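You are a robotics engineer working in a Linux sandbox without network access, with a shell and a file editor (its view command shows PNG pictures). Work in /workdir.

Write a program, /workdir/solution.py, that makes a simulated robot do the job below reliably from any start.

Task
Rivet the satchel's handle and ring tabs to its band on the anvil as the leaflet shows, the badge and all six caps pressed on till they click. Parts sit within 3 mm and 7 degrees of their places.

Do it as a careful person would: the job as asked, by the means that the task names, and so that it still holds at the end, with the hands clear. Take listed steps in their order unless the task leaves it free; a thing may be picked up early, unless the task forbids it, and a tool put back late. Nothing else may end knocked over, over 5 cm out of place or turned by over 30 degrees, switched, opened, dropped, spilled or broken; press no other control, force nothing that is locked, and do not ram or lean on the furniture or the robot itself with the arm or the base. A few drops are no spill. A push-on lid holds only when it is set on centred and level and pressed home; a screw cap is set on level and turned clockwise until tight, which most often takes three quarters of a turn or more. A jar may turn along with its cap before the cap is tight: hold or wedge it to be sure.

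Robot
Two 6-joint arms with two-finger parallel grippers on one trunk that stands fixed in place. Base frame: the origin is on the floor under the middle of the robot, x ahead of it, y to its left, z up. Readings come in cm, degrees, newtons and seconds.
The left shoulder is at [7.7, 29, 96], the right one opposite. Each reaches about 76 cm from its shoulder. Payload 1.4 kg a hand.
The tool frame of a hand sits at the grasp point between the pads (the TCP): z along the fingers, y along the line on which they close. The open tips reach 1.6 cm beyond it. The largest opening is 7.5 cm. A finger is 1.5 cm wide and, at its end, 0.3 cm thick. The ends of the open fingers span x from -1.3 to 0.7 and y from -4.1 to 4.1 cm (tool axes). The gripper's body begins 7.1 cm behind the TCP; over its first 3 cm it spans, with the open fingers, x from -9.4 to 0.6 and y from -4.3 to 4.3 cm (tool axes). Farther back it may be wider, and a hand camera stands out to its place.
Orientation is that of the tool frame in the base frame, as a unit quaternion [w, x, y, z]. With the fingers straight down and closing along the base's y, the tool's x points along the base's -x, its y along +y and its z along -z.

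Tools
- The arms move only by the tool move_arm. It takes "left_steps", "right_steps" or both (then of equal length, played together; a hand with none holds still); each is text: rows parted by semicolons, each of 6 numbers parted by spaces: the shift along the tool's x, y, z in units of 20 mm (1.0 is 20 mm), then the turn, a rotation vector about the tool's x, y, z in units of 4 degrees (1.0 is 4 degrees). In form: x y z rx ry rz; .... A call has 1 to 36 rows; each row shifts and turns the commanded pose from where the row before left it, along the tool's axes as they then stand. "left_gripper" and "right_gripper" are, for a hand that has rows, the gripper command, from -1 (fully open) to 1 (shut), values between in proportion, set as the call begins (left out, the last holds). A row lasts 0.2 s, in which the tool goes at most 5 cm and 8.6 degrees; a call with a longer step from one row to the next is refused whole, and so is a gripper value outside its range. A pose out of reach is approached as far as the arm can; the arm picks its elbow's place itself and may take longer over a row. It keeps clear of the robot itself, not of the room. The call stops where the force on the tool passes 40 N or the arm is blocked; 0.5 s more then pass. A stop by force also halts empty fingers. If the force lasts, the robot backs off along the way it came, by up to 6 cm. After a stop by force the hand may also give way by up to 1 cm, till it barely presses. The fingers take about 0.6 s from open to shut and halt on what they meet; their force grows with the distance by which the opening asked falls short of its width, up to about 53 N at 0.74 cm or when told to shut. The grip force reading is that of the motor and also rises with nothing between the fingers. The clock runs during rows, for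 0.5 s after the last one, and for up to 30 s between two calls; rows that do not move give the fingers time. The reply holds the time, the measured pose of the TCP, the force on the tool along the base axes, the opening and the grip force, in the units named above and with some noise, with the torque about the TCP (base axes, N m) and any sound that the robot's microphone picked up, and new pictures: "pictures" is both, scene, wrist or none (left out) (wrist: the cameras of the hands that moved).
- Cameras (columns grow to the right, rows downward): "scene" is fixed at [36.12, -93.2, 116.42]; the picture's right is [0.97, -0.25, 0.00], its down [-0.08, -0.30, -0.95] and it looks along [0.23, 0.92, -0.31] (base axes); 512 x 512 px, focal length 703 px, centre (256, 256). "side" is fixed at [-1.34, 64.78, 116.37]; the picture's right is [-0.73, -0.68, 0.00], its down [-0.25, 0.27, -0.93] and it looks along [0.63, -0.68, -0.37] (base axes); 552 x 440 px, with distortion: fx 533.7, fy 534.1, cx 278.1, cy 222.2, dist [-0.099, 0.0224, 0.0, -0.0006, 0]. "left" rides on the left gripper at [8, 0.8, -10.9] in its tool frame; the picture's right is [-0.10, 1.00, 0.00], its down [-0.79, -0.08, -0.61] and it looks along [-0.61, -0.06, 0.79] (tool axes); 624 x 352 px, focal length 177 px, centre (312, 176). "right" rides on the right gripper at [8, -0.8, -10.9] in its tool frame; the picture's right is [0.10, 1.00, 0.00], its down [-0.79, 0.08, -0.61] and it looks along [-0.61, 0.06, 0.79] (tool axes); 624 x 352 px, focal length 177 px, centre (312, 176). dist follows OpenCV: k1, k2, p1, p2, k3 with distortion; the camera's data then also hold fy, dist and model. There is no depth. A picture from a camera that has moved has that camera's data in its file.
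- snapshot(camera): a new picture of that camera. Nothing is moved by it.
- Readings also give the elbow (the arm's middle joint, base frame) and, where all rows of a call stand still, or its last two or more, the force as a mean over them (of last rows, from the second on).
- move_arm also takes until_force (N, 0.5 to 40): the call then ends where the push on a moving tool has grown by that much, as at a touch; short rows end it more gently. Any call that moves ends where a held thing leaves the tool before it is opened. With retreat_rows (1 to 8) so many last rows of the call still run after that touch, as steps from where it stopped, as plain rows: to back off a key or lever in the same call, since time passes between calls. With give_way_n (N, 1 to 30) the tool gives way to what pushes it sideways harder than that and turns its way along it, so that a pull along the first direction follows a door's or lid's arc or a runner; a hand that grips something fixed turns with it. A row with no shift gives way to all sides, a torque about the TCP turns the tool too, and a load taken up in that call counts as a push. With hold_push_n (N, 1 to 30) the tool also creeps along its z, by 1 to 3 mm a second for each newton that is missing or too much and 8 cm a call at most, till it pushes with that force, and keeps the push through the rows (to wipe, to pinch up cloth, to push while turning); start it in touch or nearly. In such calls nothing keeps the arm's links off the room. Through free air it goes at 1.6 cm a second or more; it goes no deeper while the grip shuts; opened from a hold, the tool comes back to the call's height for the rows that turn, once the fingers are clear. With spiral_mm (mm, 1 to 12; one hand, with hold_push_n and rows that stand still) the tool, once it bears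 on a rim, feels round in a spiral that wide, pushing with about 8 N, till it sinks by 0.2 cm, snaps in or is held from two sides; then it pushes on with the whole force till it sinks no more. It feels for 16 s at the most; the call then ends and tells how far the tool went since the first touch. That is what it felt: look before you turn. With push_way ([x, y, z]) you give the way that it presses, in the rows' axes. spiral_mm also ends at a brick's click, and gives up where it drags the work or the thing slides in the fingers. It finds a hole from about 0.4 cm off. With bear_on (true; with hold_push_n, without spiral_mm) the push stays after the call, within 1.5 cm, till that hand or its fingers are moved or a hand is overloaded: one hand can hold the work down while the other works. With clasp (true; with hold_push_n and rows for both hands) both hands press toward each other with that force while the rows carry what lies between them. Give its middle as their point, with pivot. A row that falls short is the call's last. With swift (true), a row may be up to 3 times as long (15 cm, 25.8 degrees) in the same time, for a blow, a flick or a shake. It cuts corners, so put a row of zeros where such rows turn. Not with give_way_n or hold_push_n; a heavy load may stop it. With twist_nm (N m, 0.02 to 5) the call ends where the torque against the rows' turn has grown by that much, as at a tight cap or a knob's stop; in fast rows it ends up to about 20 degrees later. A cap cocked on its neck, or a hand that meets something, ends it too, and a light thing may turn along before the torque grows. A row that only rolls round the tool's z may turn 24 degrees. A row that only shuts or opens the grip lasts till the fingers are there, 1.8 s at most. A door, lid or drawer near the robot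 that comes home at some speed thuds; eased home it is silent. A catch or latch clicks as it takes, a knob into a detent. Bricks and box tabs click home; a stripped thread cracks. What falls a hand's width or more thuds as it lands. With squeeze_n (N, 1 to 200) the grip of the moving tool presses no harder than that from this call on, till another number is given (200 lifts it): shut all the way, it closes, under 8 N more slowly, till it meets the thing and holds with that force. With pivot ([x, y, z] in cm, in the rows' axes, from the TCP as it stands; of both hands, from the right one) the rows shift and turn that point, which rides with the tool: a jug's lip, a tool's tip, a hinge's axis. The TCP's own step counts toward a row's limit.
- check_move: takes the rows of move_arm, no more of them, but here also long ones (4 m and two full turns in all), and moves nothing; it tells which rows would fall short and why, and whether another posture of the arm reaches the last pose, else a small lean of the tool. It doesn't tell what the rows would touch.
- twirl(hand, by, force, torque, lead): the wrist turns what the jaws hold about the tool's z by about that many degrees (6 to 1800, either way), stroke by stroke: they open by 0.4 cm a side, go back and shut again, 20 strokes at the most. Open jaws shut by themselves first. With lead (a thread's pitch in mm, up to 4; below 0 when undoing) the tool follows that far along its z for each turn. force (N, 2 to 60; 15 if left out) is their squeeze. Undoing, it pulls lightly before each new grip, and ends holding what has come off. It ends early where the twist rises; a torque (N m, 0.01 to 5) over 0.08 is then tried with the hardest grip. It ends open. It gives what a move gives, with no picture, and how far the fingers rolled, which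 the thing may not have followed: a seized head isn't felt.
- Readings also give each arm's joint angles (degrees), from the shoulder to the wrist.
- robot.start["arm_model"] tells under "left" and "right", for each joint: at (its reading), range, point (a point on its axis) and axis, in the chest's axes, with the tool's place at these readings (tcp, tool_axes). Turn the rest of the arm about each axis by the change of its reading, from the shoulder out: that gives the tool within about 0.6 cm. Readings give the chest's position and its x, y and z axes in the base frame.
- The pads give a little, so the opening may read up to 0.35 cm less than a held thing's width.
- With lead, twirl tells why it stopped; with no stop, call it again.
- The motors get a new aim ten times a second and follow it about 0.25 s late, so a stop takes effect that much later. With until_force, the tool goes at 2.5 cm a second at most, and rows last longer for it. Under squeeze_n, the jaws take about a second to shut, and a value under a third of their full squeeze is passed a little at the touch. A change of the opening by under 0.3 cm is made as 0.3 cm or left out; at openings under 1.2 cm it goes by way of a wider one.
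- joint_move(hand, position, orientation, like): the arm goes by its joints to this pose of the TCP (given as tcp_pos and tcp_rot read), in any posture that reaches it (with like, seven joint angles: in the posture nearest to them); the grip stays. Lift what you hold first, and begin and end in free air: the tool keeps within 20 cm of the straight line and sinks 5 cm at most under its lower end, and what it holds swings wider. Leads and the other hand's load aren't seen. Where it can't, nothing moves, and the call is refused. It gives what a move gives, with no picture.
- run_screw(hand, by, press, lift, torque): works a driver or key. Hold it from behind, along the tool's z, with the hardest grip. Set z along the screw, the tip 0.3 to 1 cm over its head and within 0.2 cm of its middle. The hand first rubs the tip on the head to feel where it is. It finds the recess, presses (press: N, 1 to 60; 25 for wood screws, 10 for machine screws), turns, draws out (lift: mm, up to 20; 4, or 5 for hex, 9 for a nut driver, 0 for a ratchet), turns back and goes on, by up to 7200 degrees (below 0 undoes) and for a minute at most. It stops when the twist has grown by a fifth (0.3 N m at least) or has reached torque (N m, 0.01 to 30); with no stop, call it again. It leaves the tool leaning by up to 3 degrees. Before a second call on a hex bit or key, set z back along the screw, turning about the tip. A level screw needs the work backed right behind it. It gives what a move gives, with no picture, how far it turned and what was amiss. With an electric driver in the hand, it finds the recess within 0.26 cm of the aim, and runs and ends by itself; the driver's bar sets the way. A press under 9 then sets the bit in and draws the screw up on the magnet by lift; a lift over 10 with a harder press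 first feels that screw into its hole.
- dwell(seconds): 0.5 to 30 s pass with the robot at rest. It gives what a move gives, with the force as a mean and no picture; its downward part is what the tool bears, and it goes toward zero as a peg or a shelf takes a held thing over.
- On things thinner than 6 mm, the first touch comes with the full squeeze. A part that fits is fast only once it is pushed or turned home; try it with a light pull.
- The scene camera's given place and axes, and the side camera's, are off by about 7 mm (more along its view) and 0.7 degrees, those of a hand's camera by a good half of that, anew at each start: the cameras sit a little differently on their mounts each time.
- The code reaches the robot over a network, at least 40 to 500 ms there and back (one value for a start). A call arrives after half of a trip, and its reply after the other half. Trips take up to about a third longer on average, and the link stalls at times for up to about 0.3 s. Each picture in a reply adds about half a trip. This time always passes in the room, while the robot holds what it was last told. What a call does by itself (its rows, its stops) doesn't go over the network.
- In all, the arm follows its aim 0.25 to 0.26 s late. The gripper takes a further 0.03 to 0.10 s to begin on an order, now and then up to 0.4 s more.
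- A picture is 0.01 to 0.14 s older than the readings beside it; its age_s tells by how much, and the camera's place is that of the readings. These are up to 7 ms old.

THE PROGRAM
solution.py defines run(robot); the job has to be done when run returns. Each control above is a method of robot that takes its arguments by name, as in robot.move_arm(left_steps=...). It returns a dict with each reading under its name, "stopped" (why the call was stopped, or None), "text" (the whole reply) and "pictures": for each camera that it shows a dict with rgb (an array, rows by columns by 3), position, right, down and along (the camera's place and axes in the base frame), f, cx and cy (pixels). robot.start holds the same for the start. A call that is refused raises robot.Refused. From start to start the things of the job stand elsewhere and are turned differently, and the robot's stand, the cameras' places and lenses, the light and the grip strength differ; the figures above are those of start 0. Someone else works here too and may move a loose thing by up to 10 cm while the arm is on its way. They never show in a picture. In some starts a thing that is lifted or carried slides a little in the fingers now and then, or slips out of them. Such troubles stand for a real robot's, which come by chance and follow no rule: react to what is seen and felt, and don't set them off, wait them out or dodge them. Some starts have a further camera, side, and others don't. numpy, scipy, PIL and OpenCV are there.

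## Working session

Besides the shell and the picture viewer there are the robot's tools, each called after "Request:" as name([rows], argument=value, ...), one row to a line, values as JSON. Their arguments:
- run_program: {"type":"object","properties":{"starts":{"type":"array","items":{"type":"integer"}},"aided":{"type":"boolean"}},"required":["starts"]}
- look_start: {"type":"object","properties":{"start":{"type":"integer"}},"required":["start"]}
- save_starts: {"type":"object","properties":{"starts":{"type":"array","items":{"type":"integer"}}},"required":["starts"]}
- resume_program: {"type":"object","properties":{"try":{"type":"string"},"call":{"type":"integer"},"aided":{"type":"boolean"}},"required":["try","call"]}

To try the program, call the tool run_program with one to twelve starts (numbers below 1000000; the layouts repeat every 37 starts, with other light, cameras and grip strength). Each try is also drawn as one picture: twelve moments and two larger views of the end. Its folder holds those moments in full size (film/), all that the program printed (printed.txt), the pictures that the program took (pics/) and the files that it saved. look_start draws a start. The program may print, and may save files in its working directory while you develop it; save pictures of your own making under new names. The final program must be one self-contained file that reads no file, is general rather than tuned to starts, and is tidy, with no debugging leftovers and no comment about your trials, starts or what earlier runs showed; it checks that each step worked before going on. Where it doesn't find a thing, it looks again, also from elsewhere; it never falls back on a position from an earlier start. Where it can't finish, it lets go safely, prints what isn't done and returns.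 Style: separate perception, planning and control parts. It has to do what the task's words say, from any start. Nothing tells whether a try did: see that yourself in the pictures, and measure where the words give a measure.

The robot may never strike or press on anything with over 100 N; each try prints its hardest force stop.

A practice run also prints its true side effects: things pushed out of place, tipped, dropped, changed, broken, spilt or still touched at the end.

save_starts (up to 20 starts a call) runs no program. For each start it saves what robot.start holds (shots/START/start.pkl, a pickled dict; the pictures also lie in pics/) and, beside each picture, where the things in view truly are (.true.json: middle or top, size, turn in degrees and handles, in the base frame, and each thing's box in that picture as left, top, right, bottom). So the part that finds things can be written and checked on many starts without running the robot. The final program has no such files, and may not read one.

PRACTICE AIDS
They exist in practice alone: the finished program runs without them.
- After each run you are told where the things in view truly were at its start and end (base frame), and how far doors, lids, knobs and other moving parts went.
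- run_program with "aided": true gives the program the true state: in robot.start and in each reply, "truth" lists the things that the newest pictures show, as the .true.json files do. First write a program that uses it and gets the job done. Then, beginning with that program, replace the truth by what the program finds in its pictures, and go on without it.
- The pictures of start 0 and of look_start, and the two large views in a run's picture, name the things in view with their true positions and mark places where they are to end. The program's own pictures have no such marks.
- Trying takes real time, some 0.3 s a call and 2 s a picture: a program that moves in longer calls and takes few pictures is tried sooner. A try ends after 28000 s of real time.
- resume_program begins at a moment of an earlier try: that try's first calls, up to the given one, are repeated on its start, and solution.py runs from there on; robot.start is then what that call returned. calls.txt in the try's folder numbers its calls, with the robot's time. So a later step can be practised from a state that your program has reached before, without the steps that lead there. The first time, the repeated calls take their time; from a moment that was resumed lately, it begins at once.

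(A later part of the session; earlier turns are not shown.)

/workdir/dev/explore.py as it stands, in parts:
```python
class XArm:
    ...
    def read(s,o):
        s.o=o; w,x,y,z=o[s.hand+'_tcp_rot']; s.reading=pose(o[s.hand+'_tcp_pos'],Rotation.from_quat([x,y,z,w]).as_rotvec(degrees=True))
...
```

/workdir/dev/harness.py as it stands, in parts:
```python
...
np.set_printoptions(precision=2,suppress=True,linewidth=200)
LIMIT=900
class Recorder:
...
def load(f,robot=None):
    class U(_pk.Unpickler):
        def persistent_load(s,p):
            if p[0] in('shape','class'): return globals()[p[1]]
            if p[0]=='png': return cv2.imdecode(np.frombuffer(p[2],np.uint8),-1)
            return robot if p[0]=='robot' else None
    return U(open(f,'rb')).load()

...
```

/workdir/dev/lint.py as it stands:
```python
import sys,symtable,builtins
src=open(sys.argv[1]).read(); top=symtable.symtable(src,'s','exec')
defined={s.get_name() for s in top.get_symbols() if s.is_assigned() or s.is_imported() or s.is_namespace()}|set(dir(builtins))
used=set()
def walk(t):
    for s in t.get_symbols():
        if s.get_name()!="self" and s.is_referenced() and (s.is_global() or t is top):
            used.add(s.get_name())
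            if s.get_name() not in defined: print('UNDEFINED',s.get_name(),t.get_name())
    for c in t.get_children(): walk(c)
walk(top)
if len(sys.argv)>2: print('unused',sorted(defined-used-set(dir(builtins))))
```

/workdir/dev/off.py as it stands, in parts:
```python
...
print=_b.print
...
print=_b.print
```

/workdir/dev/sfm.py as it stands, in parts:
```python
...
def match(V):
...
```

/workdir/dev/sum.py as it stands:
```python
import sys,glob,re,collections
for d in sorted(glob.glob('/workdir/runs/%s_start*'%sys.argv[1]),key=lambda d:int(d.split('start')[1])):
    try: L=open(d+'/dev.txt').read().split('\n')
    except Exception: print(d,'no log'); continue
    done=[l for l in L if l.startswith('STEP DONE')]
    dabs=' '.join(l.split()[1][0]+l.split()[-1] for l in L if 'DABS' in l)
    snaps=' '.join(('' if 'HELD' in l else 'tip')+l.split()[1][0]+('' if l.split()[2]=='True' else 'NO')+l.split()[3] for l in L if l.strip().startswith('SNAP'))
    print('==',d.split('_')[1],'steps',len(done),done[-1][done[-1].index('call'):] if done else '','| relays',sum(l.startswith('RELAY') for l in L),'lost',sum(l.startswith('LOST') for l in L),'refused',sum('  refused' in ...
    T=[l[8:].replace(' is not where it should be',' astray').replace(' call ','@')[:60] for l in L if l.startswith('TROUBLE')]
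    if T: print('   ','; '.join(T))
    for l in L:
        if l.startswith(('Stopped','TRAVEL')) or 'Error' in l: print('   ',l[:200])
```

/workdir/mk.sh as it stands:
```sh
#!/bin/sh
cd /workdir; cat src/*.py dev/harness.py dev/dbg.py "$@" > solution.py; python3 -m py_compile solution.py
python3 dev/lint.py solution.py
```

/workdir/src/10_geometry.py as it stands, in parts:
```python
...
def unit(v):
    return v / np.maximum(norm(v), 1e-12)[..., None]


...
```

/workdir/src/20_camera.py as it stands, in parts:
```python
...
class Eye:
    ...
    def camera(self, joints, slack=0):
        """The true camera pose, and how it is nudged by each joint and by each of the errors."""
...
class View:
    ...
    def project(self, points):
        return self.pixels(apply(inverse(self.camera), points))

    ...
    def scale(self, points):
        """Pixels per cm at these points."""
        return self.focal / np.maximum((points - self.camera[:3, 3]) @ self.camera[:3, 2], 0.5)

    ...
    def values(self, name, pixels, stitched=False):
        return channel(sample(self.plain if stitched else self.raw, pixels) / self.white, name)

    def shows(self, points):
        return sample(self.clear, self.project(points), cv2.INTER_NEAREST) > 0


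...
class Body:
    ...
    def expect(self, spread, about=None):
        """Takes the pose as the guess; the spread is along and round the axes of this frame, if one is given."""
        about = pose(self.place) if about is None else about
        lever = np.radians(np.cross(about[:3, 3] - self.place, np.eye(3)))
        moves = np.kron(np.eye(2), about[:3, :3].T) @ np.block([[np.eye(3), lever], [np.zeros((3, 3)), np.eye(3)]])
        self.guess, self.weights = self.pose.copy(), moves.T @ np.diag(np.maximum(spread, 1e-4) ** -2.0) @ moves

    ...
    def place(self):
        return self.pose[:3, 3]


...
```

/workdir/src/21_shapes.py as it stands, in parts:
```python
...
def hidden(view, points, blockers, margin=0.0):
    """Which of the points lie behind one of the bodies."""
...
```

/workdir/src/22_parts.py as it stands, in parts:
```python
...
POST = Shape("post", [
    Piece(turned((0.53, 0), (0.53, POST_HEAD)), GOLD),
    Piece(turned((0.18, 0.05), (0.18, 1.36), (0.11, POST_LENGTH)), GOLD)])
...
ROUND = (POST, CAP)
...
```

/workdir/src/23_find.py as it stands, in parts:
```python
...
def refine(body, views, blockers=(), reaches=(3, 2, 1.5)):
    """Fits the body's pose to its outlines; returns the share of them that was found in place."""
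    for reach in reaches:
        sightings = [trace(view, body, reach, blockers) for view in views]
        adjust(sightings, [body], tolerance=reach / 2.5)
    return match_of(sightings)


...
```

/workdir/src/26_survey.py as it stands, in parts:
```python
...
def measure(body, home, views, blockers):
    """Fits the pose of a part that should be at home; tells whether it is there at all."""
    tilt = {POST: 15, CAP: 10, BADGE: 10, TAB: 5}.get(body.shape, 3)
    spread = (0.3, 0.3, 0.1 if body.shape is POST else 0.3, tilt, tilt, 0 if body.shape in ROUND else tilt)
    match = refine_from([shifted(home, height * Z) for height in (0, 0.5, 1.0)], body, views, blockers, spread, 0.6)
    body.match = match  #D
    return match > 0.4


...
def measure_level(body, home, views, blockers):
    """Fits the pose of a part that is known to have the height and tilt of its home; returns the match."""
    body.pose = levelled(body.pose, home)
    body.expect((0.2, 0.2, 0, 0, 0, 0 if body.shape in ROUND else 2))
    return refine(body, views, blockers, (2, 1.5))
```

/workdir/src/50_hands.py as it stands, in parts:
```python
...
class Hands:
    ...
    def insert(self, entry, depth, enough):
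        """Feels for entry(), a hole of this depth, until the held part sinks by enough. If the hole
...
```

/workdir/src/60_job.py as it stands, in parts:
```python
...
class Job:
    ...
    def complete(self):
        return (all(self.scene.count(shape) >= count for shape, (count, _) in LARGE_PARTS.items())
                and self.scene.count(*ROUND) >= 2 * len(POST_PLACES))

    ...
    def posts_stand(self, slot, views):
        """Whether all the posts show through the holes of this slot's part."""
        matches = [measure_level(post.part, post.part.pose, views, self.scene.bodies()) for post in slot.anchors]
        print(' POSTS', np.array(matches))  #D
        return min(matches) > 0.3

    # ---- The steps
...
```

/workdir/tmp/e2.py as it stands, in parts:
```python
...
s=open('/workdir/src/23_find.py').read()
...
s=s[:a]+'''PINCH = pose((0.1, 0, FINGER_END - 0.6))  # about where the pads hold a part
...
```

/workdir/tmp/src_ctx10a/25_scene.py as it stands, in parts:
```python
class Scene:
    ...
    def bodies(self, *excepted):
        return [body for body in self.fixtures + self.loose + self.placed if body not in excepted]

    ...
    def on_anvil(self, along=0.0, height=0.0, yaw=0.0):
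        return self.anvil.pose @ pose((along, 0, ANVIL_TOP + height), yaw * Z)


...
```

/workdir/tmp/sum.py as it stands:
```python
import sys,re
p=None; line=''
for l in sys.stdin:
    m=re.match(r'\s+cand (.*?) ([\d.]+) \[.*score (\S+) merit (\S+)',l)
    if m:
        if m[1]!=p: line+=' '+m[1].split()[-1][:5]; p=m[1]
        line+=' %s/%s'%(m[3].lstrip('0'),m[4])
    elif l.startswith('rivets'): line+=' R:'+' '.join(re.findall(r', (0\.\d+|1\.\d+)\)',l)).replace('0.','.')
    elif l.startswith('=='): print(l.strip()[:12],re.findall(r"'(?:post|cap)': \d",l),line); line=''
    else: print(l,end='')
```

```bash
cd /workdir && python3 - <<'E'
import sys; sys.path.insert(0,'/workdir/dev'); from sub import sub
sub('60','''        for _ in range(len(places) + 3):
            hints''','''        while places and len(visited) < 12 and not self.complete():
            hints''')
sub('60','''            if self.complete() or not places:
                break
''','')
E
cat > tmp/ps.py <<'E'
exec(open('/workdir/dev/off.py').read())
import re
def glint(place, views, blockers):
    shaft = place + np.outer(np.linspace(0.65,1.25,5), Z)
    vals=[]
    for v in views:
        if v.shows(shaft).all() and v.scale(place)>8 and not hidden(v,shaft,blockers).any():
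            side = unit(np.cross(place - v.camera[:3,3], Z))
            vals.append(max(v.values("gold", v.project(shaft + s*side)).mean() for s in np.linspace(-.25,.25,11)))
    return np.array(vals)
for d in sorted(sum([glob.glob('/workdir/runs/%s_start*'%r) for r in sys.argv[1:]],[])):
    L=open(d+'/dev.txt').read().split('\n')
    for i,l in enumerate(L):
        if l.startswith(' RESULT strip') or l.startswith(' RESULT band'):
            n=int(l.split()[-1]); fs=[f for f in sorted(glob.glob(d+'/v/*.pkl')) if int(f[-8:-4])<=n][-4:]
            S=[load(f) for f in fs]; V=[s['v'] for s in S]; sc=S[-1]['sc']
            posts=sorted([b for b in sc.placed if b.shape is POST],key=lambda b:b.place[1])
            print(d[-11:],n,l[8:13],L[i+1][:40] if 'POSTS' in L[i+1] else '')
            print('   posts',*[glint(b.place,V,[]) for b in posts])
            print('   ctrl ',*[glint(sc.on_anvil(a,-.2)[:3,3],V,[]) for a in (-13.2,-10.85,-6,6,10.85,13.2)])
E
python3 tmp/ps.py 042
```

```text
/042_start0 800 strip 
   posts [0.5  0.52] [0.5  0.53 0.4 ] [0.51 0.53 0.56] [0.54 0.54] [0.53 0.56] [0.58 0.51]
   ctrl  [0.07 0.53] [0.02 0.53] [-0.    0.5   0.34] [0.34 0.  ] [0.05 0.03] [0.17 0.  ]
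/042_start0 880 strip  POSTS [0.7  0.79 0.92 0.64 0.83 0.92]
   posts [0.52 0.54 0.73] [0.52 0.55 0.7 ] [0.53 0.5  0.71] [0.54 0.52] [0.55 0.54] [0.59 0.57]
   ctrl  [0.01 0.43 0.08] [0.02 0.55 0.02] [-0.    0.51  0.02] [ 0.36 -0.01] [ 0.05 -0.06] [0.29 0.03]
042_start16 360 strip  POSTS [0.83 0.91 0.65 0.91 0.87 0.72]
   posts [0.59 0.51] [0.57 0.51] [0.61 0.5 ] [0.57 0.58 0.57] [0.55 0.57 0.52] [0.58 0.54 0.54]
   ctrl  [0.03 0.01] [0.03 0.03] [0.19 0.  ] [0.02 0.   0.01] [0.53 0.42 0.02] [0.56 0.09 0.02]
042_start16 388 band  
   posts [0.44 0.5 ] [0.44 0.5 ] [0.42 0.5 ] [0.48 0.56 0.43] [0.49 0.55 0.43] [0.5  0.5  0.47]
   ctrl  [-0.06 -0.04] [-0.06 -0.09] [-0.06 -0.13] [-0.06 -0.07 -0.11] [ 0.45  0.22 -0.1 ] [ 0.53 -0.08 -0.05]
/042_start2 480 strip  POSTS [0.59 0.64 0.5  0.55 0.69 0.57]
   posts [0.56 0.56 0.6 ] [0.58 0.56 0.65] [0.57 0.55 0.61] [0.59 0.54 0.57] [0.6  0.55 0.55] [0.58 0.56 0.55]
   ctrl  [0.02 0.07 0.6 ] [-0.01  0.03  0.57] [-0.02  0.02  0.52] [-0.05 -0.05  0.02] [ 0.63 -0.04  0.01] [0.6  0.17 0.01]
/042_start2 506 band  
   posts [0.39 0.47] [0.41 0.47] [0.49 0.5 ] [0.52 0.49 0.54] [0.55 0.51 0.51] [0.4  0.52 0.47]
   ctrl  [-0.08 -0.1 ] [-0.11 -0.11] [-0.12 -0.12  0.27] [ 0.04 -0.09 -0.08] [ 0.64 -0.09  0.13] [ 0.45  0.18 -0.1 ]
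042_start25 524 strip  POSTS [0.9  0.52 0.53 0.71 0.8  0.81]
   posts [0.52 0.47] [0.52 0.48 0.33] [0.56 0.48 0.5 ] [0.52 0.41 0.52 0.42] [0.49 0.45 0.5  0.44] [0.48 0.46 0.53 0.49]
   ctrl  [ 0.01 -0.01] [0.24 0.24 0.23] [0.01 0.12 0.02] [ 0.04 -0.02  0.  ] [0.47 0.46 0.33 0.01] [0.48 0.33 0.04]
042_start25 583 band  
   posts [0.51 0.42 0.36] [0.52 0.43 0.34] [0.48 0.42 0.39] [0.49 0.41 0.46 0.37] [0.45 0.39 0.41 0.38] [0.4  0.4  0.41 0.38]
   ctrl  [-0.07 -0.1   0.15] [-0.05 -0.1  -0.01] [ 0.07 -0.09 -0.04] [ 0.11  0.06 -0.1  -0.06] [ 0.42  0.31 -0.02 -0.06] [ 0.43  0.18 -0.05]
042_start25 613 band  
   posts [0.47 0.36 0.43] [0.49 0.35 0.42] [0.48 0.35 0.42] [0.45 0.34 0.49 0.35] [0.44 0.35 0.48 0.36] [0.47 0.34 0.46 0.37]
   ctrl  [-0.13 -0.14] [-0.05 -0.13  0.06] [-0.09 -0.14 -0.03] [-0.08  0.24 -0.17 -0.06] [ 0.46  0.26 -0.03 -0.05] [-0.01  0.17 -0.05]
/042_start3 290 strip  POSTS [0.98 0.97 0.65 0.81 0.84 0.42]
   posts [0.58 0.5 ] [0.56 0.49] [0.54 0.52] [0.53 0.47] [0.53 0.47] [0.51 0.47]
   ctrl  [0.05 0.33] [0.03 0.18] [0.04 0.25] [0.03 0.44] [0.   0.45] [0.03 0.46]
/042_start3 319 band  
   posts [0.54 0.46] [0.52 0.47] [0.52 0.42] [0.46 0.46] [0.48 0.52] [0.49 0.46]
   ctrl  [-0.03  0.27] [-0.11 -0.03] [-0.07  0.24] [-0.09  0.48] [-0.12  0.37] [-0.02  0.14]
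/042_start4 447 strip  POSTS [0.93 0.59 0.9  0.7  0.7  0.66]
   posts [0.57 0.54] [0.62 0.54] [0.56 0.49] [0.56 0.56] [0.57 0.5 ] [0.53 0.52]
   ctrl  [0.39 0.44] [0.32 0.56] [0.01 0.52] [0.44 0.02 0.02] [0.03 0.49] [0.   0.27]
/042_start4 475 band  
   posts [0.5  0.52] [0.56 0.53] [0.53 0.58] [0.5  0.44] [0.51 0.54] [0.39 0.54]
   ctrl  [-0.06  0.15] [-0.1  0.3] [-0.1   0.45] [ 0.22 -0.1  -0.09] [-0.12  0.16] [-0.06  0.21]
/042_start5 240 strip 
   posts [0.52 0.53 0.63] [0.53 0.49 0.57] [0.51 0.57 0.58] [0.54 0.53 0.5 ] [0.55 0.53] [0.54 0.51]
   ctrl  [0.37 0.02 0.69] [0.3  0.02 0.47] [0.02 0.05 0.03] [-0.04  0.02  0.  ] [-0.  0.] [ 0.02 -0.08]
/042_start5 303 strip  POSTS [0.98 1.   0.92 0.69 0.93 0.85]
   posts [0.49 0.51 0.63] [0.54 0.51 0.61] [0.5  0.51 0.56] [0.55 0.56 0.49] [0.53 0.5 ] [0.54 0.49]
   ctrl  [0.42 0.02 0.64] [0.11 0.02 0.48] [0.01 0.03 0.04] [-0.04  0.02  0.  ] [0.01 0.02] [ 0.03 -0.08]
/042_start5 332 band  
   posts [0.49 0.45 0.47] [0.45 0.48 0.47] [0.49 0.43 0.44] [0.44 0.51] [0.39 0.49] [0.4  0.46]
   ctrl  [-0.05 -0.14  0.56] [-0.12  0.21  0.5 ] [-0.17  0.46  0.13] [ 0.12 -0.12 -0.15] [-0.13 -0.15] [-0.06 -0.16]
/042_start8 879 strip  POSTS [0.92 0.92 0.94 0.2  0.59 0.74]
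   posts [0.55 0.51] [0.56 0.53] [0.55 0.5 ] [0.46 0.51] [0.55 0.52] [0.49 0.57]
   ctrl  [0.02 0.06] [0.   0.02] [0.25 0.01 0.16] [0.43 0.02] [0.42 0.01] [0.3  0.07]
/042_start9 404 strip  POSTS [0.93 0.91 0.84 0.93 0.91 0.86]
   posts [0.53 0.55] [0.54 0.56] [0.53 0.52] [0.55 0.55 0.53] [0.49 0.57 0.56] [0.54 0.55 0.52]
   ctrl  [0.31 0.16] [0.28 0.02] [0.01 0.  ] [-0.01  0.01  0.07] [ 0.46  0.03 -0.03] [0.52 0.02 0.01]
/042_start9 430 band  
   posts [0.47 0.53] [0.49 0.48] [0.5  0.45] [0.48 0.55 0.53] [0.44 0.53 0.54] [0.41 0.49 0.5 ]
   ctrl  [-0.03 -0.05] [-0.01 -0.13] [-0.09 -0.14  0.27] [-0.08  0.3  -0.09] [ 0.43 -0.16 -0.09] [ 0.47 -0.12 -0.04]
```

```bash
cd /workdir && python3 - <<'E'
import sys; sys.path.insert(0,'/workdir/dev'); from sub import sub
sub('26','''    body.expect((0.2, 0.2, 0, 0, 0, 0 if body.shape in ROUND else 2))
    return refine(body, views, blockers, (2, 1.5))
''','''    body.expect((0.2, 0.2, 0, 0, 0, 0 if body.shape in ROUND else 2))
    if refine(body, views, blockers, (2, 1.5)) < 0.35:
        body.pose = body.guess


def gleams(post, views):
    """Whether the upper half of a standing post is gold in all the views that show it well."""
    shaft = post.place + np.outer(np.linspace(0.65, 1.25, 5), Z)
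    for view in views:
        if view.shows(shaft).all() and view.scale(post.place) > 8:
            asides = np.outer(np.linspace(-0.25, 0.25, 11), unit(np.cross(post.place - view.camera[:3, 3], Z)))
            print('  gleam %.2f' % view.values("gold", view.project(shaft + asides[:, None])).mean(1).max(), end='')  #D
            if view.values("gold", view.project(shaft + asides[:, None])).mean(1).max() < 0.2:
                return False
    return True
''')
sub('26','''of a part that is known to have the height and tilt of its home; returns the match."""''','''of a part that is known to have the height and tilt of its home, if it shows well."""''')
sub('26','return match > 0.4','return match > 0.33')
sub('60','''        matches = [measure_level(post.part, post.part.pose, views, self.scene.bodies()) for post in slot.anchors]
        print(' POSTS', np.array(matches))  #D
        return min(matches) > 0.3
''','''        posts = [anchor.part for anchor in slot.anchors]
        for post in posts:
            measure_level(post, post.pose, views, self.scene.bodies())
        print(' POSTS', [gleams(post, views) for post in posts])  #D
        return all(gleams(post, views) for post in posts)
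''')
E
sed -i 's/^LIMIT=900/LIMIT=1100/' dev/harness.py; ./mk.sh; cp -r src tmp/src_ctx11a
```

```text
(no output)
```

Request:
run_program(starts=[3,6,9,10,13,15], aided=true)

```text
start 3: the program ran to its end; ended at 2219 s after 692 calls; force stops 2, the hardest at 40 N; side effects: none; picture: runs/045_start3/film.png
truly, at the start (base frame, cm): stiffening strip middle [48.4, 37.7, 76.1], turned -6.0 degrees; leather band middle [47.7, 31.0, 76.2], turned -6.0 degrees; rivet post middle [35.2, 5.2, 74.8], turned -50.0 degrees; rivet post middle [52.8, -17.9, 74.8], turned 135.0 degrees; rivet post middle [45.5, -13.8, 76.0], turned -56.0 degrees; rivet post middle [31.9, 18.6, 74.8], turned 95.0 degrees; rivet post middle [41.0, 2.4, 74.8], turned 20.0 degrees; rivet post middle [41.4, -1.2, 74.8], turned -60.0 degrees; leather handle middle [64.1, -4.8, 76.7], turned 89.0 degrees; ring tab middle [28.3, -9.7, 75.5], turned 38.0 degrees; ring tab middle [42.6, 19.5, 75.5], turned 164.0 degrees; rivet cap middle [55.7, 7.2, 74.5], turned 13.0 degrees; rivet cap middle [34.7, -4.2, 74.5], turned 111.0 degrees; rivet cap middle [45.0, -1.6, 75.3], turned -74.0 degrees; rivet cap middle [58.9, 10.4, 74.5], turned -16.0 degrees; rivet cap middle [30.2, -17.2, 74.5], turned 115.0 degrees
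truly, at the end (base frame, cm): stiffening strip middle [54.8, 9.2, 74.3], turned -90.0 degrees; leather band middle [52.3, 9.2, 74.6], turned -90.0 degrees; rivet post middle [48.8, 18.8, 76.8], turned 109.0 degrees; rivet post middle [55.9, -1.0, 74.5], turned 86.0 degrees; rivet post middle [50.6, -3.5, 75.4], turned 69.0 degrees; rivet post middle [51.9, 1.6, 75.2], turned -86.0 degrees; rivet post middle [48.8, 16.7, 76.8], turned 95.0 degrees; rivet post middle [48.8, 21.3, 76.8], turned 109.0 degrees; leather handle middle [64.1, -4.8, 76.7], turned 89.0 degrees; ring tab middle [28.3, -9.7, 75.5], turned 38.0 degrees; ring tab middle [42.6, 19.5, 75.5], turned 164.0 degrees; rivet cap middle [57.3, 7.2, 74.5], turned 25.0 degrees; rivet cap middle [41.6, -3.1, 74.5], turned 88.0 degrees; rivet cap middle [39.6, 15.0, 74.5], turned -179.0 degrees; rivet cap middle [58.9, 10.4, 74.5], turned -16.0 degrees; rivet cap middle [30.2, -17.2, 74.5], turned 115.0 degrees

start 6: the program ran to its end; ended at 3196 s after 1101 calls; force stops 0; side effects: none; picture: runs/045_start6/film.png
truly, at the start (base frame, cm): stiffening strip middle [41.1, 44.5, 76.1], turned -11.0 degrees; leather band middle [39.7, 38.0, 76.2], turned -11.0 degrees; rivet post middle [28.0, -13.1, 74.8], turned 103.0 degrees; rivet post middle [46.2, -9.4, 74.8], turned -104.0 degrees; rivet post middle [29.0, 6.4, 74.8], turned 82.0 degrees; rivet post middle [47.4, 18.5, 74.8], turned 155.0 degrees; rivet post middle [40.8, 22.5, 75.6], turned 112.0 degrees; rivet post middle [26.0, -17.7, 74.8], turned -17.0 degrees; leather handle middle [57.2, 12.6, 76.7], turned 58.0 degrees; ring tab middle [34.6, 24.1, 75.5], turned -113.0 degrees; ring tab middle [36.3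, 7.0, 75.5], turned -45.0 degrees; rivet cap middle [57.6, -9.3, 74.5], turned -159.0 degrees; rivet cap middle [52.6, -6.9, 74.5], turned 83.0 degrees; rivet cap middle [57.3, -13.3, 74.5], turned 72.0 degrees; rivet cap middle [26.8, -0.5, 74.5], turned -142.0 degrees; rivet cap middle [46.5, 9.9, 74.5], turned -75.0 degrees
truly, at the end (base frame, cm): stiffening strip middle [42.5, 14.0, 76.7], turned -90.0 degrees; leather band middle [42.4, 14.1, 76.9], turned -90.0 degrees; rivet post middle [42.4, 4.4, 77.2], turned -168.0 degrees; rivet post middle [42.4, 26.1, 77.2], turned 164.0 degrees; rivet post middle [42.4, 23.6, 77.2], turned -113.0 degrees; rivet post middle [42.4, 6.5, 77.2], turned 135.0 degrees; rivet post middle [42.4, 21.5, 77.2], turned -56.0 degrees; leather handle middle [42.4, 14.1, 79.7], turned 90.0 degrees; ring tab middle [42.5, 1.3, 78.6], turned -89.0 degrees; ring tab middle [42.5, 26.7, 78.6], turned 88.0 degrees; rivet cap middle [27.1, 29.7, 74.5], turned -180.0 degrees; rivet cap middle [42.4, 21.5, 78.0], turned 69.0 degrees; rivet cap middle [42.4, 6.5, 78.0], turned 131.0 degrees; rivet cap middle [42.4, 26.1, 78.0], turned -156.0 degrees; rivet cap middle [42.4, 4.4, 78.0], turned 165.0 degrees; rivet cap middle [42.4, 23.6, 78.0], turned -134.0 degrees

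start 9: the program ran to its end; ended at 2579 s after 816 calls; force stops 0; side effects: none; picture: runs/045_start9/film.png
truly, at the start (base frame, cm): stiffening strip middle [40.8, 40.4, 76.1], turned 7.0 degrees; leather band middle [41.6, 33.8, 76.2], turned 7.0 degrees; rivet post middle [42.7, 1.9, 74.8], turned -130.0 degrees; rivet post middle [41.6, -4.3, 74.8], turned 162.0 degrees; rivet post middle [33.8, 1.6, 74.8], turned 122.0 degrees; rivet post middle [45.4, -5.2, 75.6], turned -173.0 degrees; rivet post middle [31.4, -15.5, 74.8], turned -118.0 degrees; rivet post middle [54.4, -14.4, 74.8], turned -57.0 degrees; leather handle middle [56.2, 13.7, 76.7], turned -89.0 degrees; ring tab middle [64.2, 20.8, 75.5], turned 132.0 degrees; ring tab middle [58.9, -2.1, 75.5], turned -59.0 degrees; rivet cap middle [60.9, 2.4, 74.5], turned -132.0 degrees; rivet cap middle [41.0, 16.7, 74.5], turned -15.0 degrees; rivet cap middle [53.7, -6.0, 74.5], turned 3.0 degrees; rivet cap middle [51.8, 16.3, 74.5], turned -40.0 degrees; rivet cap middle [31.9, 12.2, 74.5], turned 161.0 degrees
truly, at the end (base frame, cm): stiffening strip middle [47.5, 8.9, 76.7], turned -90.0 degrees; leather band middle [47.5, 8.9, 76.9], turned -90.0 degrees; rivet post middle [47.6, 18.6, 77.2], turned 123.0 degrees; rivet post middle [47.6, 16.5, 77.2], turned -168.0 degrees; rivet post middle [47.6, 21.1, 77.2], turned -148.0 degrees; rivet post middle [47.5, -3.2, 77.2], turned 167.0 degrees; rivet post middle [47.4, -0.7, 77.2], turned -102.0 degrees; leather handle middle [47.5, 9.0, 79.7], turned -91.0 degrees; ring tab middle [47.6, 21.5, 78.6], turned 90.0 degrees; ring tab middle [47.5, -3.6, 78.6], turned -89.0 degrees; rivet cap middle [47.4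, -0.7, 78.0], turned -131.0 degrees; rivet cap middle [47.6, 21.1, 78.0], turned 15.0 degrees; rivet cap middle [47.6, 16.5, 78.0], turned -41.0 degrees; rivet cap middle [47.5, -3.2, 78.0], turned -134.0 degrees; rivet cap middle [47.6, 18.6, 78.0], turned -122.0 degrees; rivet cap middle [47.5, 1.5, 78.0], turned -120.0 degrees

start 10: the program ran to its end; ended at 2224 s after 1105 calls; force stops 1, the hardest at 40 N; side effects: none; picture: runs/045_start10/film.png
truly, at the start (base frame, cm): stiffening strip middle [40.6, 22.9, 76.1], turned -3.0 degrees; leather band middle [40.2, 16.3, 76.2], turned -3.0 degrees; rivet post middle [40.5, -2.8, 75.6], turned 70.0 degrees; rivet post middle [57.0, -15.0, 74.8], turned -167.0 degrees; rivet post middle [24.8, -27.9, 74.8], turned 135.0 degrees; rivet post middle [49.0, -5.2, 74.8], turned 176.0 degrees; rivet post middle [55.6, -24.0, 74.8], turned 57.0 degrees; rivet post middle [26.6, -35.4, 74.8], turned 146.0 degrees; leather handle middle [57.0, -2.0, 76.7], turned 110.0 degrees; ring tab middle [33.3, -6.6, 75.5], turned -130.0 degrees; ring tab middle [34.0, 1.2, 75.5], turned 100.0 degrees; rivet cap middle [50.6, -22.0, 74.5], turned 145.0 degrees; rivet cap middle [26.7, -30.9, 74.5], turned 170.0 degrees; rivet cap middle [48.5, -15.1, 74.5], turned -99.0 degrees; rivet cap middle [36.3, -30.1, 75.7], turned 61.0 degrees; rivet cap middle [52.2, -18.3, 74.5], turned -156.0 degrees
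truly, at the end (base frame, cm): stiffening strip middle [42.5, -6.0, 76.7], turned -90.0 degrees; leather band middle [42.5, -6.1, 76.9], turned -90.0 degrees; rivet post middle [42.4, -13.6, 77.2], turned 25.0 degrees; rivet post middle [42.5, 1.4, 77.2], turned 155.0 degrees; rivet post middle [42.5, -15.7, 77.2], turned -142.0 degrees; rivet post middle [42.5, 3.5, 77.2], turned 134.0 degrees; rivet post middle [42.5, 6.0, 77.2], turned 104.0 degrees; leather handle middle [57.0, -2.0, 76.7], turned 110.0 degrees; ring tab middle [33.3, -6.6, 75.5], turned -130.0 degrees; ring tab middle [34.0, 1.2, 75.5], turned 100.0 degrees; rivet cap middle [50.6, -22.0, 74.5], turned 145.0 degrees; rivet cap middle [26.7, -30.9, 74.5], turned 170.0 degrees; rivet cap middle [48.5, -15.1, 74.5], turned -99.0 degrees; rivet cap middle [36.3, -30.1, 75.7], turned 61.0 degrees; rivet cap middle [52.2, -18.3, 74.5], turned -156.0 degrees; rivet cap middle [60.8, -21.6, 74.5], turned -95.0 degrees

start 13: the program ran to its end; ended at 2653 s after 906 calls; force stops 0; side effects: pb nut1 tipped; pb nut1 was pushed out of place; picture: runs/045_start13/film.png
truly, at the start (base frame, cm): stiffening strip middle [37.2, 35.2, 76.1], turned -24.0 degrees; leather band middle [34.5, 29.1, 76.2], turned -24.0 degrees; rivet post middle [30.8, -19.7, 74.8], turned 62.0 degrees; rivet post middle [39.6, 2.2, 75.6], turned 171.0 degrees; rivet post middle [39.4, -12.6, 74.8], turned -10.0 degrees; rivet post middle [38.3, -9.7, 74.8], turned 71.0 degrees; rivet post middle [30.7, -9.6, 74.8], turned 14.0 degrees; rivet post middle [54.6, -16.8, 74.8], turned -93.0 degrees; leather handle middle [50.6, 7.6, 76.7], turned 93.0 degrees; ring tab middle [62.1, 4.8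, 75.5], turned 71.0 degrees; ring tab middle [27.0, 10.4, 75.5], turned -90.0 degrees; rivet cap middle [27.2, -6.2, 74.5], turned -160.0 degrees; rivet cap middle [30.5, -3.6, 74.5], turned 5.0 degrees; rivet cap middle [45.4, -7.6, 75.3], turned -18.0 degrees; rivet cap middle [52.0, -20.2, 74.5], turned 123.0 degrees; rivet cap middle [58.2, -3.5, 74.5], turned -129.0 degrees
truly, at the end (base frame, cm): stiffening strip middle [42.4, 4.1, 76.7], turned -90.0 degrees; leather band middle [42.4, 4.1, 76.9], turned -90.0 degrees; rivet post middle [42.4, -3.5, 77.2], turned 137.0 degrees; rivet post middle [42.4, 16.1, 77.2], turned -102.0 degrees; rivet post middle [42.4, 11.5, 77.2], turned 79.0 degrees; rivet post middle [42.4, -5.6, 77.2], turned 78.0 degrees; rivet post middle [42.4, -8.1, 77.2], turned -135.0 degrees; leather handle middle [42.4, 4.1, 79.7], turned 90.0 degrees; ring tab middle [42.4, -8.6, 78.6], turned -89.0 degrees; ring tab middle [42.4, 16.7, 78.6], turned 90.0 degrees; rivet cap middle [42.4, 13.6, 78.0], turned -37.0 degrees; rivet cap middle [42.4, 16.1, 78.0], turned 19.0 degrees; rivet cap middle [42.4, -8.1, 78.0], turned 59.0 degrees; rivet cap middle [42.4, 11.5, 78.0], turned -174.0 degrees; rivet cap middle [42.4, -3.5, 78.0], turned 108.0 degrees; rivet cap middle [42.4, -5.6, 78.0], turned -14.0 degrees

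start 15: the program ran to its end; ended at 977 s after 291 calls; force stops 0; side effects: none; picture: runs/045_start15/film.png
truly, at the start (base frame, cm): stiffening strip middle [39.9, 36.8, 76.1], turned 4.0 degrees; leather band middle [40.3, 30.1, 76.2], turned 4.0 degrees; rivet post middle [27.4, -22.0, 74.8], turned 50.0 degrees; rivet post middle [28.4, -3.2, 74.8], turned 104.0 degrees; leather handle middle [56.0, 9.3, 76.7], turned -95.0 degrees; ring tab middle [60.7, 25.2, 75.5], turned 120.0 degrees; ring tab middle [34.1, 11.8, 75.5], turned 37.0 degrees; rivet cap middle [52.5, 0.7, 74.5], turned -21.0 degrees; rivet cap middle [40.1, 1.3, 74.5], turned 163.0 degrees; rivet cap middle [33.4, -12.6, 75.7], turned 139.0 degrees; rivet cap middle [59.4, -14.0, 74.5], turned -109.0 degrees; rivet cap middle [38.6, 10.2, 74.5], turned 112.0 degrees; oval badge middle [38.5, -4.0, 75.6], turned -69.0 degrees; strap rest middle [40.1, 33.3, 75.0], turned -86.0 degrees; badge rest middle [38.5, -4.0, 74.7], turned -69.0 degrees; rivet block middle [41.0, -15.3, 74.6], turned -90.0 degrees
truly, at the end (base frame, cm): stiffening strip middle [39.9, 36.8, 76.1], turned 4.0 degrees; leather band middle [40.3, 30.1, 76.2], turned 4.0 degrees; rivet post middle [47.4, 16.6, 77.2], turned 149.0 degrees; rivet post middle [47.5, 18.6, 77.2], turned -161.0 degrees; rivet post middle [47.5, -3.1, 77.2], turned -168.0 degrees; rivet post middle [47.5, 21.0, 77.2], turned -166.0 degrees; rivet post middle [63.9, 1.7, 74.8], turned -58.0 degrees; rivet post middle [47.4, -0.6, 77.2], turned -25.0 degrees; leather handle middle [56.0, 9.3, 76.7], turned -95.0 degrees; ring tab middle [60.7, 25.2, 75.5], turned 120.0 degrees; ring tab middle [34.1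, 11.8, 75.5], turned 37.0 degrees; rivet cap middle [52.5, 0.7, 74.5], turned -21.0 degrees; rivet cap middle [51.0, -6.6, 74.5], turned 31.0 degrees; rivet cap middle [40.1, 1.3, 74.5], turned 163.0 degrees; rivet cap middle [33.4, -12.6, 75.7], turned 139.0 degrees; rivet cap middle [59.4, -14.0, 74.5], turned -109.0 degrees
```

```bash
cd /workdir; python3 dev/sum.py 045; python3 tmp/s1.py '045_start*'; for s in 3 6 9 10 13 15; do grep -h "^ANVIL" runs/045_start$s/dev.txt | tail -1; done
```

```text
== start3 steps 5 call 297 real 711 | relays 1 lost 1 refused 0 | dabs p1 p3 p5 p5 p2 p1 s1 b7 b1 | snaps 
    the left arm was stopped on its way@214; a cap astray@215; the badge does not go into its place@353; a badge astray@400; a badge astray@424; no hand gets at a badge@686; no hand gets at a badge@687; no hand gets at a badge@688; no hand gets at a badge@689
    TRAVEL ['stopped in row 31 (left hand): the held thing left the tool; the commanded pose is now the measured one']
    Stopped: no hand gets at a badge.
== start6 steps 13 call 768 real 2037 | relays 11 lost 2 refused 3 | dabs p5 p2 p2 p16 p3 p18 s1 b1 b1 r1 r1 h1 c1 c1 c1 c2 c1 | snaps tipb33 c33 c33 c20 c20 c25
    the post does not go into its place@175; a post astray@266; the left arm was stopped on its way@394; a band astray@395; a cap astray@701; the right arm was stopped on its way@727; a cap astray@728; no cap can be taken up@922; a cap astray@936; a cap astray@965; a cap astray@995
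    TRAVEL ['stopped in row 5 (left hand): the held thing left the tool; the commanded pose is now the measured one']
    TRAVEL ['stopped in row 5 (right hand): the held thing left the tool; the commanded pose is now the measured one']
        if s.n==LIMIT: raise RuntimeError('call limit')
    RuntimeError: call limit
== start9 steps 14 call 814 real 2353 | relays 3 lost 1 refused 0 | dabs p2 p2 p5 p3 p24 p5 s8 b2 b2 r1 r1 h6 c1 c1 c1 c2 c2 c1 | snaps tipb29 c25 c20 c20 c25 c36 c20
    the post does not go into its place@210; a cap astray@653; the left arm was stopped on its way@672; a cap astray@673
    TRAVEL ['stopped in row 6 (left hand): the held thing left the tool; the commanded pose is now the measured one']
== start10 steps 3 call 285 real 731 | relays 1 lost 0 refused 469 | dabs p4 p5 p2 p1 p1 p5 s7 b2 b1 | snaps 
    a post astray@61; a badge astray@313; a badge astray@330; a badge astray@621; the right arm was stopped on its way@637; the right arm was stopped on its way@758; the right arm was stopped on its way@879; the right arm was stopped on its way@1000
    TRAVEL ["right hand out of reach, approached as far as the arm can: row 1 (row 1: the arm would meet the robot's body; short by 1.9 cm and 0.0 degrees)"]
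    TRAVEL ["right hand out of reach, approached as far as the arm can: row 1 (row 1: the arm would meet the robot's body; short by 1.6 cm and 0.0 degrees)"]
    TRAVEL ["right hand out of reach, approached as far as the arm can: row 1 (row 1: the arm would meet the robot's body; short by 1.8 cm and 0.0 degrees)"]
    TRAVEL ["right hand out of reach, approached as far as the arm can: row 1 (row 1: the arm would meet the robot's body; short by 1.8 cm and 0.0 degrees)"]
        if s.n==LIMIT: raise RuntimeError('call limit')
    RuntimeError: call limit
    TRAVEL ["right hand out of reach, approached as far as the arm can: row 1 (row 1: the arm would meet the robot's body; short by 1.9 cm and 0.0 degrees)"]
    TRAVEL ["right hand out of reach, approached as far as the arm can: row 1 (row 1: the arm would meet the robot's body; short by 1.7 cm and 0.0 degrees)"]
    TRAVEL ["right hand out of reach, approached as far as the arm can: row 1 (row 1: the arm would meet the robot's body; short by 1.7 cm and 0.0 degrees)"]
== start13 steps 13 call 904 real 2633 | relays 2 lost 0 refused 0 | dabs p2 p4 p9 p2 p7 p5 s1 b1 b2 r1 r1 h1 c1 c2 c3 c1 c1 c1 c2 | snaps tipb33 cNO39 tipc20 c20 c29 cNO39 c20 c20 c25
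    a ring tab astray@346; the fingers do not get down to the cap@619; the fingers do not get down to the cap@626; a cap astray@635; no cap can be taken up@800; a cap astray@815
== start15 steps 8 call 289 real 660 | relays 0 lost 0 refused 0 | dabs p2 p2 p5 p2 p6 | snaps 
    no post can be taken up@232; no post can be taken up@241; no post can be taken up@249; no post can be taken up@257; no post can be taken up@265; no post can be taken up@273; no post can be taken up@281
    Stopped: no post can be taken up.
045_start10 views 36 10 n 18 off [-0.   0.1  0. ] WRONG [] MISSING []
     right [-0.28 -0.61  0.32 -2.3  -0.33  1.07 -0.   -0.01 -0.24 -0.38 -0.01  0.17 -0.1   0.21 -0.09 -0.05 -0.65 -0.06  0.3 ] slack [0.06 0.03 0.05 0.04 0.1  0.05]
     left [-0.39 -1.21  0.72 -0.42 -1.03 -3.43  0.06 -0.22  0.21 -0.46 -0.01  0.21 -0.03  0.05 -0.22 -0.12 -0.09  0.11 -0.22] slack [0.08 0.08 0.1  0.05 0.11 0.06]
045_start13 views 36 11 n 17 off [ 0.1 -0.4  0.1] WRONG [] MISSING ['cap(45,-8,75.3)']
     right [-0.39 -0.01  0.23 -1.84 -2.03 -0.77 -0.03 -0.05 -0.18 -0.32 -0.03  0.12 -0.1  -0.01 -0.04  0.01 -0.43  0.04  0.32] slack [0.08 0.05 0.06 0.03 0.14 0.06]
     left [-0.38 -0.44 -0.36  0.23  0.73 -4.81 -0.   -0.12  0.21 -0.01  0.03  0.16 -0.    0.15 -0.06 -0.05 -0.55 -0.14 -0.19] slack [0.04 0.03 0.04 0.03 0.06 0.05]
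045_start15 views 36 12 n 17 off [ 1.  -0.   0.1] WRONG [] MISSING []
     right [-0.53  0.63 -0.08  0.42 -1.04  2.84 -0.04 -0.11 -0.14  0.16  0.02  0.06 -0.12 -0.04 -0.04 -0.04 -0.89 -0.38  0.48] slack [0.05 0.03 0.05 0.03 0.09 0.05]
     left [-0.75 -1.17  0.19  4.66 -2.33  0.3  -0.01 -0.04  0.39  0.47  0.01  0.1   0.07  0.08 -0.03 -0.03  1.04  0.38 -0.52] slack [0.06 0.03 0.04 0.04 0.06 0.05]
045_start3 views 36 11 n 18 off [ 1.  -0.1  0. ] WRONG [] MISSING []
     right [-0.07  0.08  0.16  0.56  0.1   0.91 -0.01 -0.14 -0.32 -0.08  0.01  0.07 -0.14 -0.09  0.03  0.02 -0.67 -0.19  0.39] slack [0.06 0.03 0.05 0.02 0.09 0.04]
     left [-0.13 -0.96  0.41  2.15  0.55  1.19 -0.01 -0.05  0.1   0.28  0.02  0.1  -0.07  0.01  0.   -0.04 -0.05  0.11 -0.19] slack [0.07 0.04 0.04 0.04 0.11 0.1 ]
045_start6 views 36 13 n 18 off [0.2 0.  0. ] WRONG ['post(26,-18)t0=post t0 [ 0.3  0.3 -0. ]', 'cap(26,-18)t89=post t0 [0.2 0.3 0.2]'] MISSING ['post(28,-13,74.8)']
     right [-0.15  0.85 -0.21 -1.    0.59  0.36 -0.03 -0.23 -0.24 -0.11 -0.04  0.03 -0.22 -0.16 -0.03  0.06 -1.07 -0.21  0.62] slack [0.06 0.03 0.05 0.03 0.09 0.05]
     left [-0.23 -1.1   0.35  1.1  -0.73 -0.96  0.01 -0.11  0.16  0.22  0.    0.04 -0.02  0.04  0.03  0.03  0.3   0.09 -0.14] slack [0.05 0.04 0.04 0.04 0.11 0.06]
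045_start9 views 36 11 n 18 off [ 0.5 -0.3  0. ] WRONG [] MISSING []
     right [-0.06 -0.67  0.51  1.04 -0.3   2.25  0.01 -0.13 -0.16  0.23 -0.02  0.03 -0.05  0.09  0.05  0.1   0.23 -0.12  0.24] slack [0.1  0.02 0.03 0.02 0.07 0.06]
     left [ 0.05 -1.24  1.04 -0.39  1.75  3.03  0.01 -0.13  0.06 -0.25 -0.01  0.09 -0.06  0.12  0.04  0.02 -0.53  0.07  0.02] slack [0.05 0.04 0.04 0.04 0.09 0.07]
ANVIL [46.5   9.12 74.  ] 90.3 call 686 cpu 189 mem ['195616', '161604']
ANVIL [42.29 13.97 74.  ] 89.8 call 1004 cpu 327 mem ['180672', '160076']
ANVIL [46.98  9.28 74.  ] 90.4 call 680 cpu 171 mem ['182828', '159804']
ANVIL [42.56 -6.03 74.  ] 89.8 call 611 cpu 195 mem ['195416', '160064']
ANVIL [42.42  4.5  74.  ] 90.4 call 874 cpu 299 mem ['196112', '165708']
ANVIL [46.56  9.05 74.  ] 90.0 call 289 cpu 73 mem ['186240', '167780']
```

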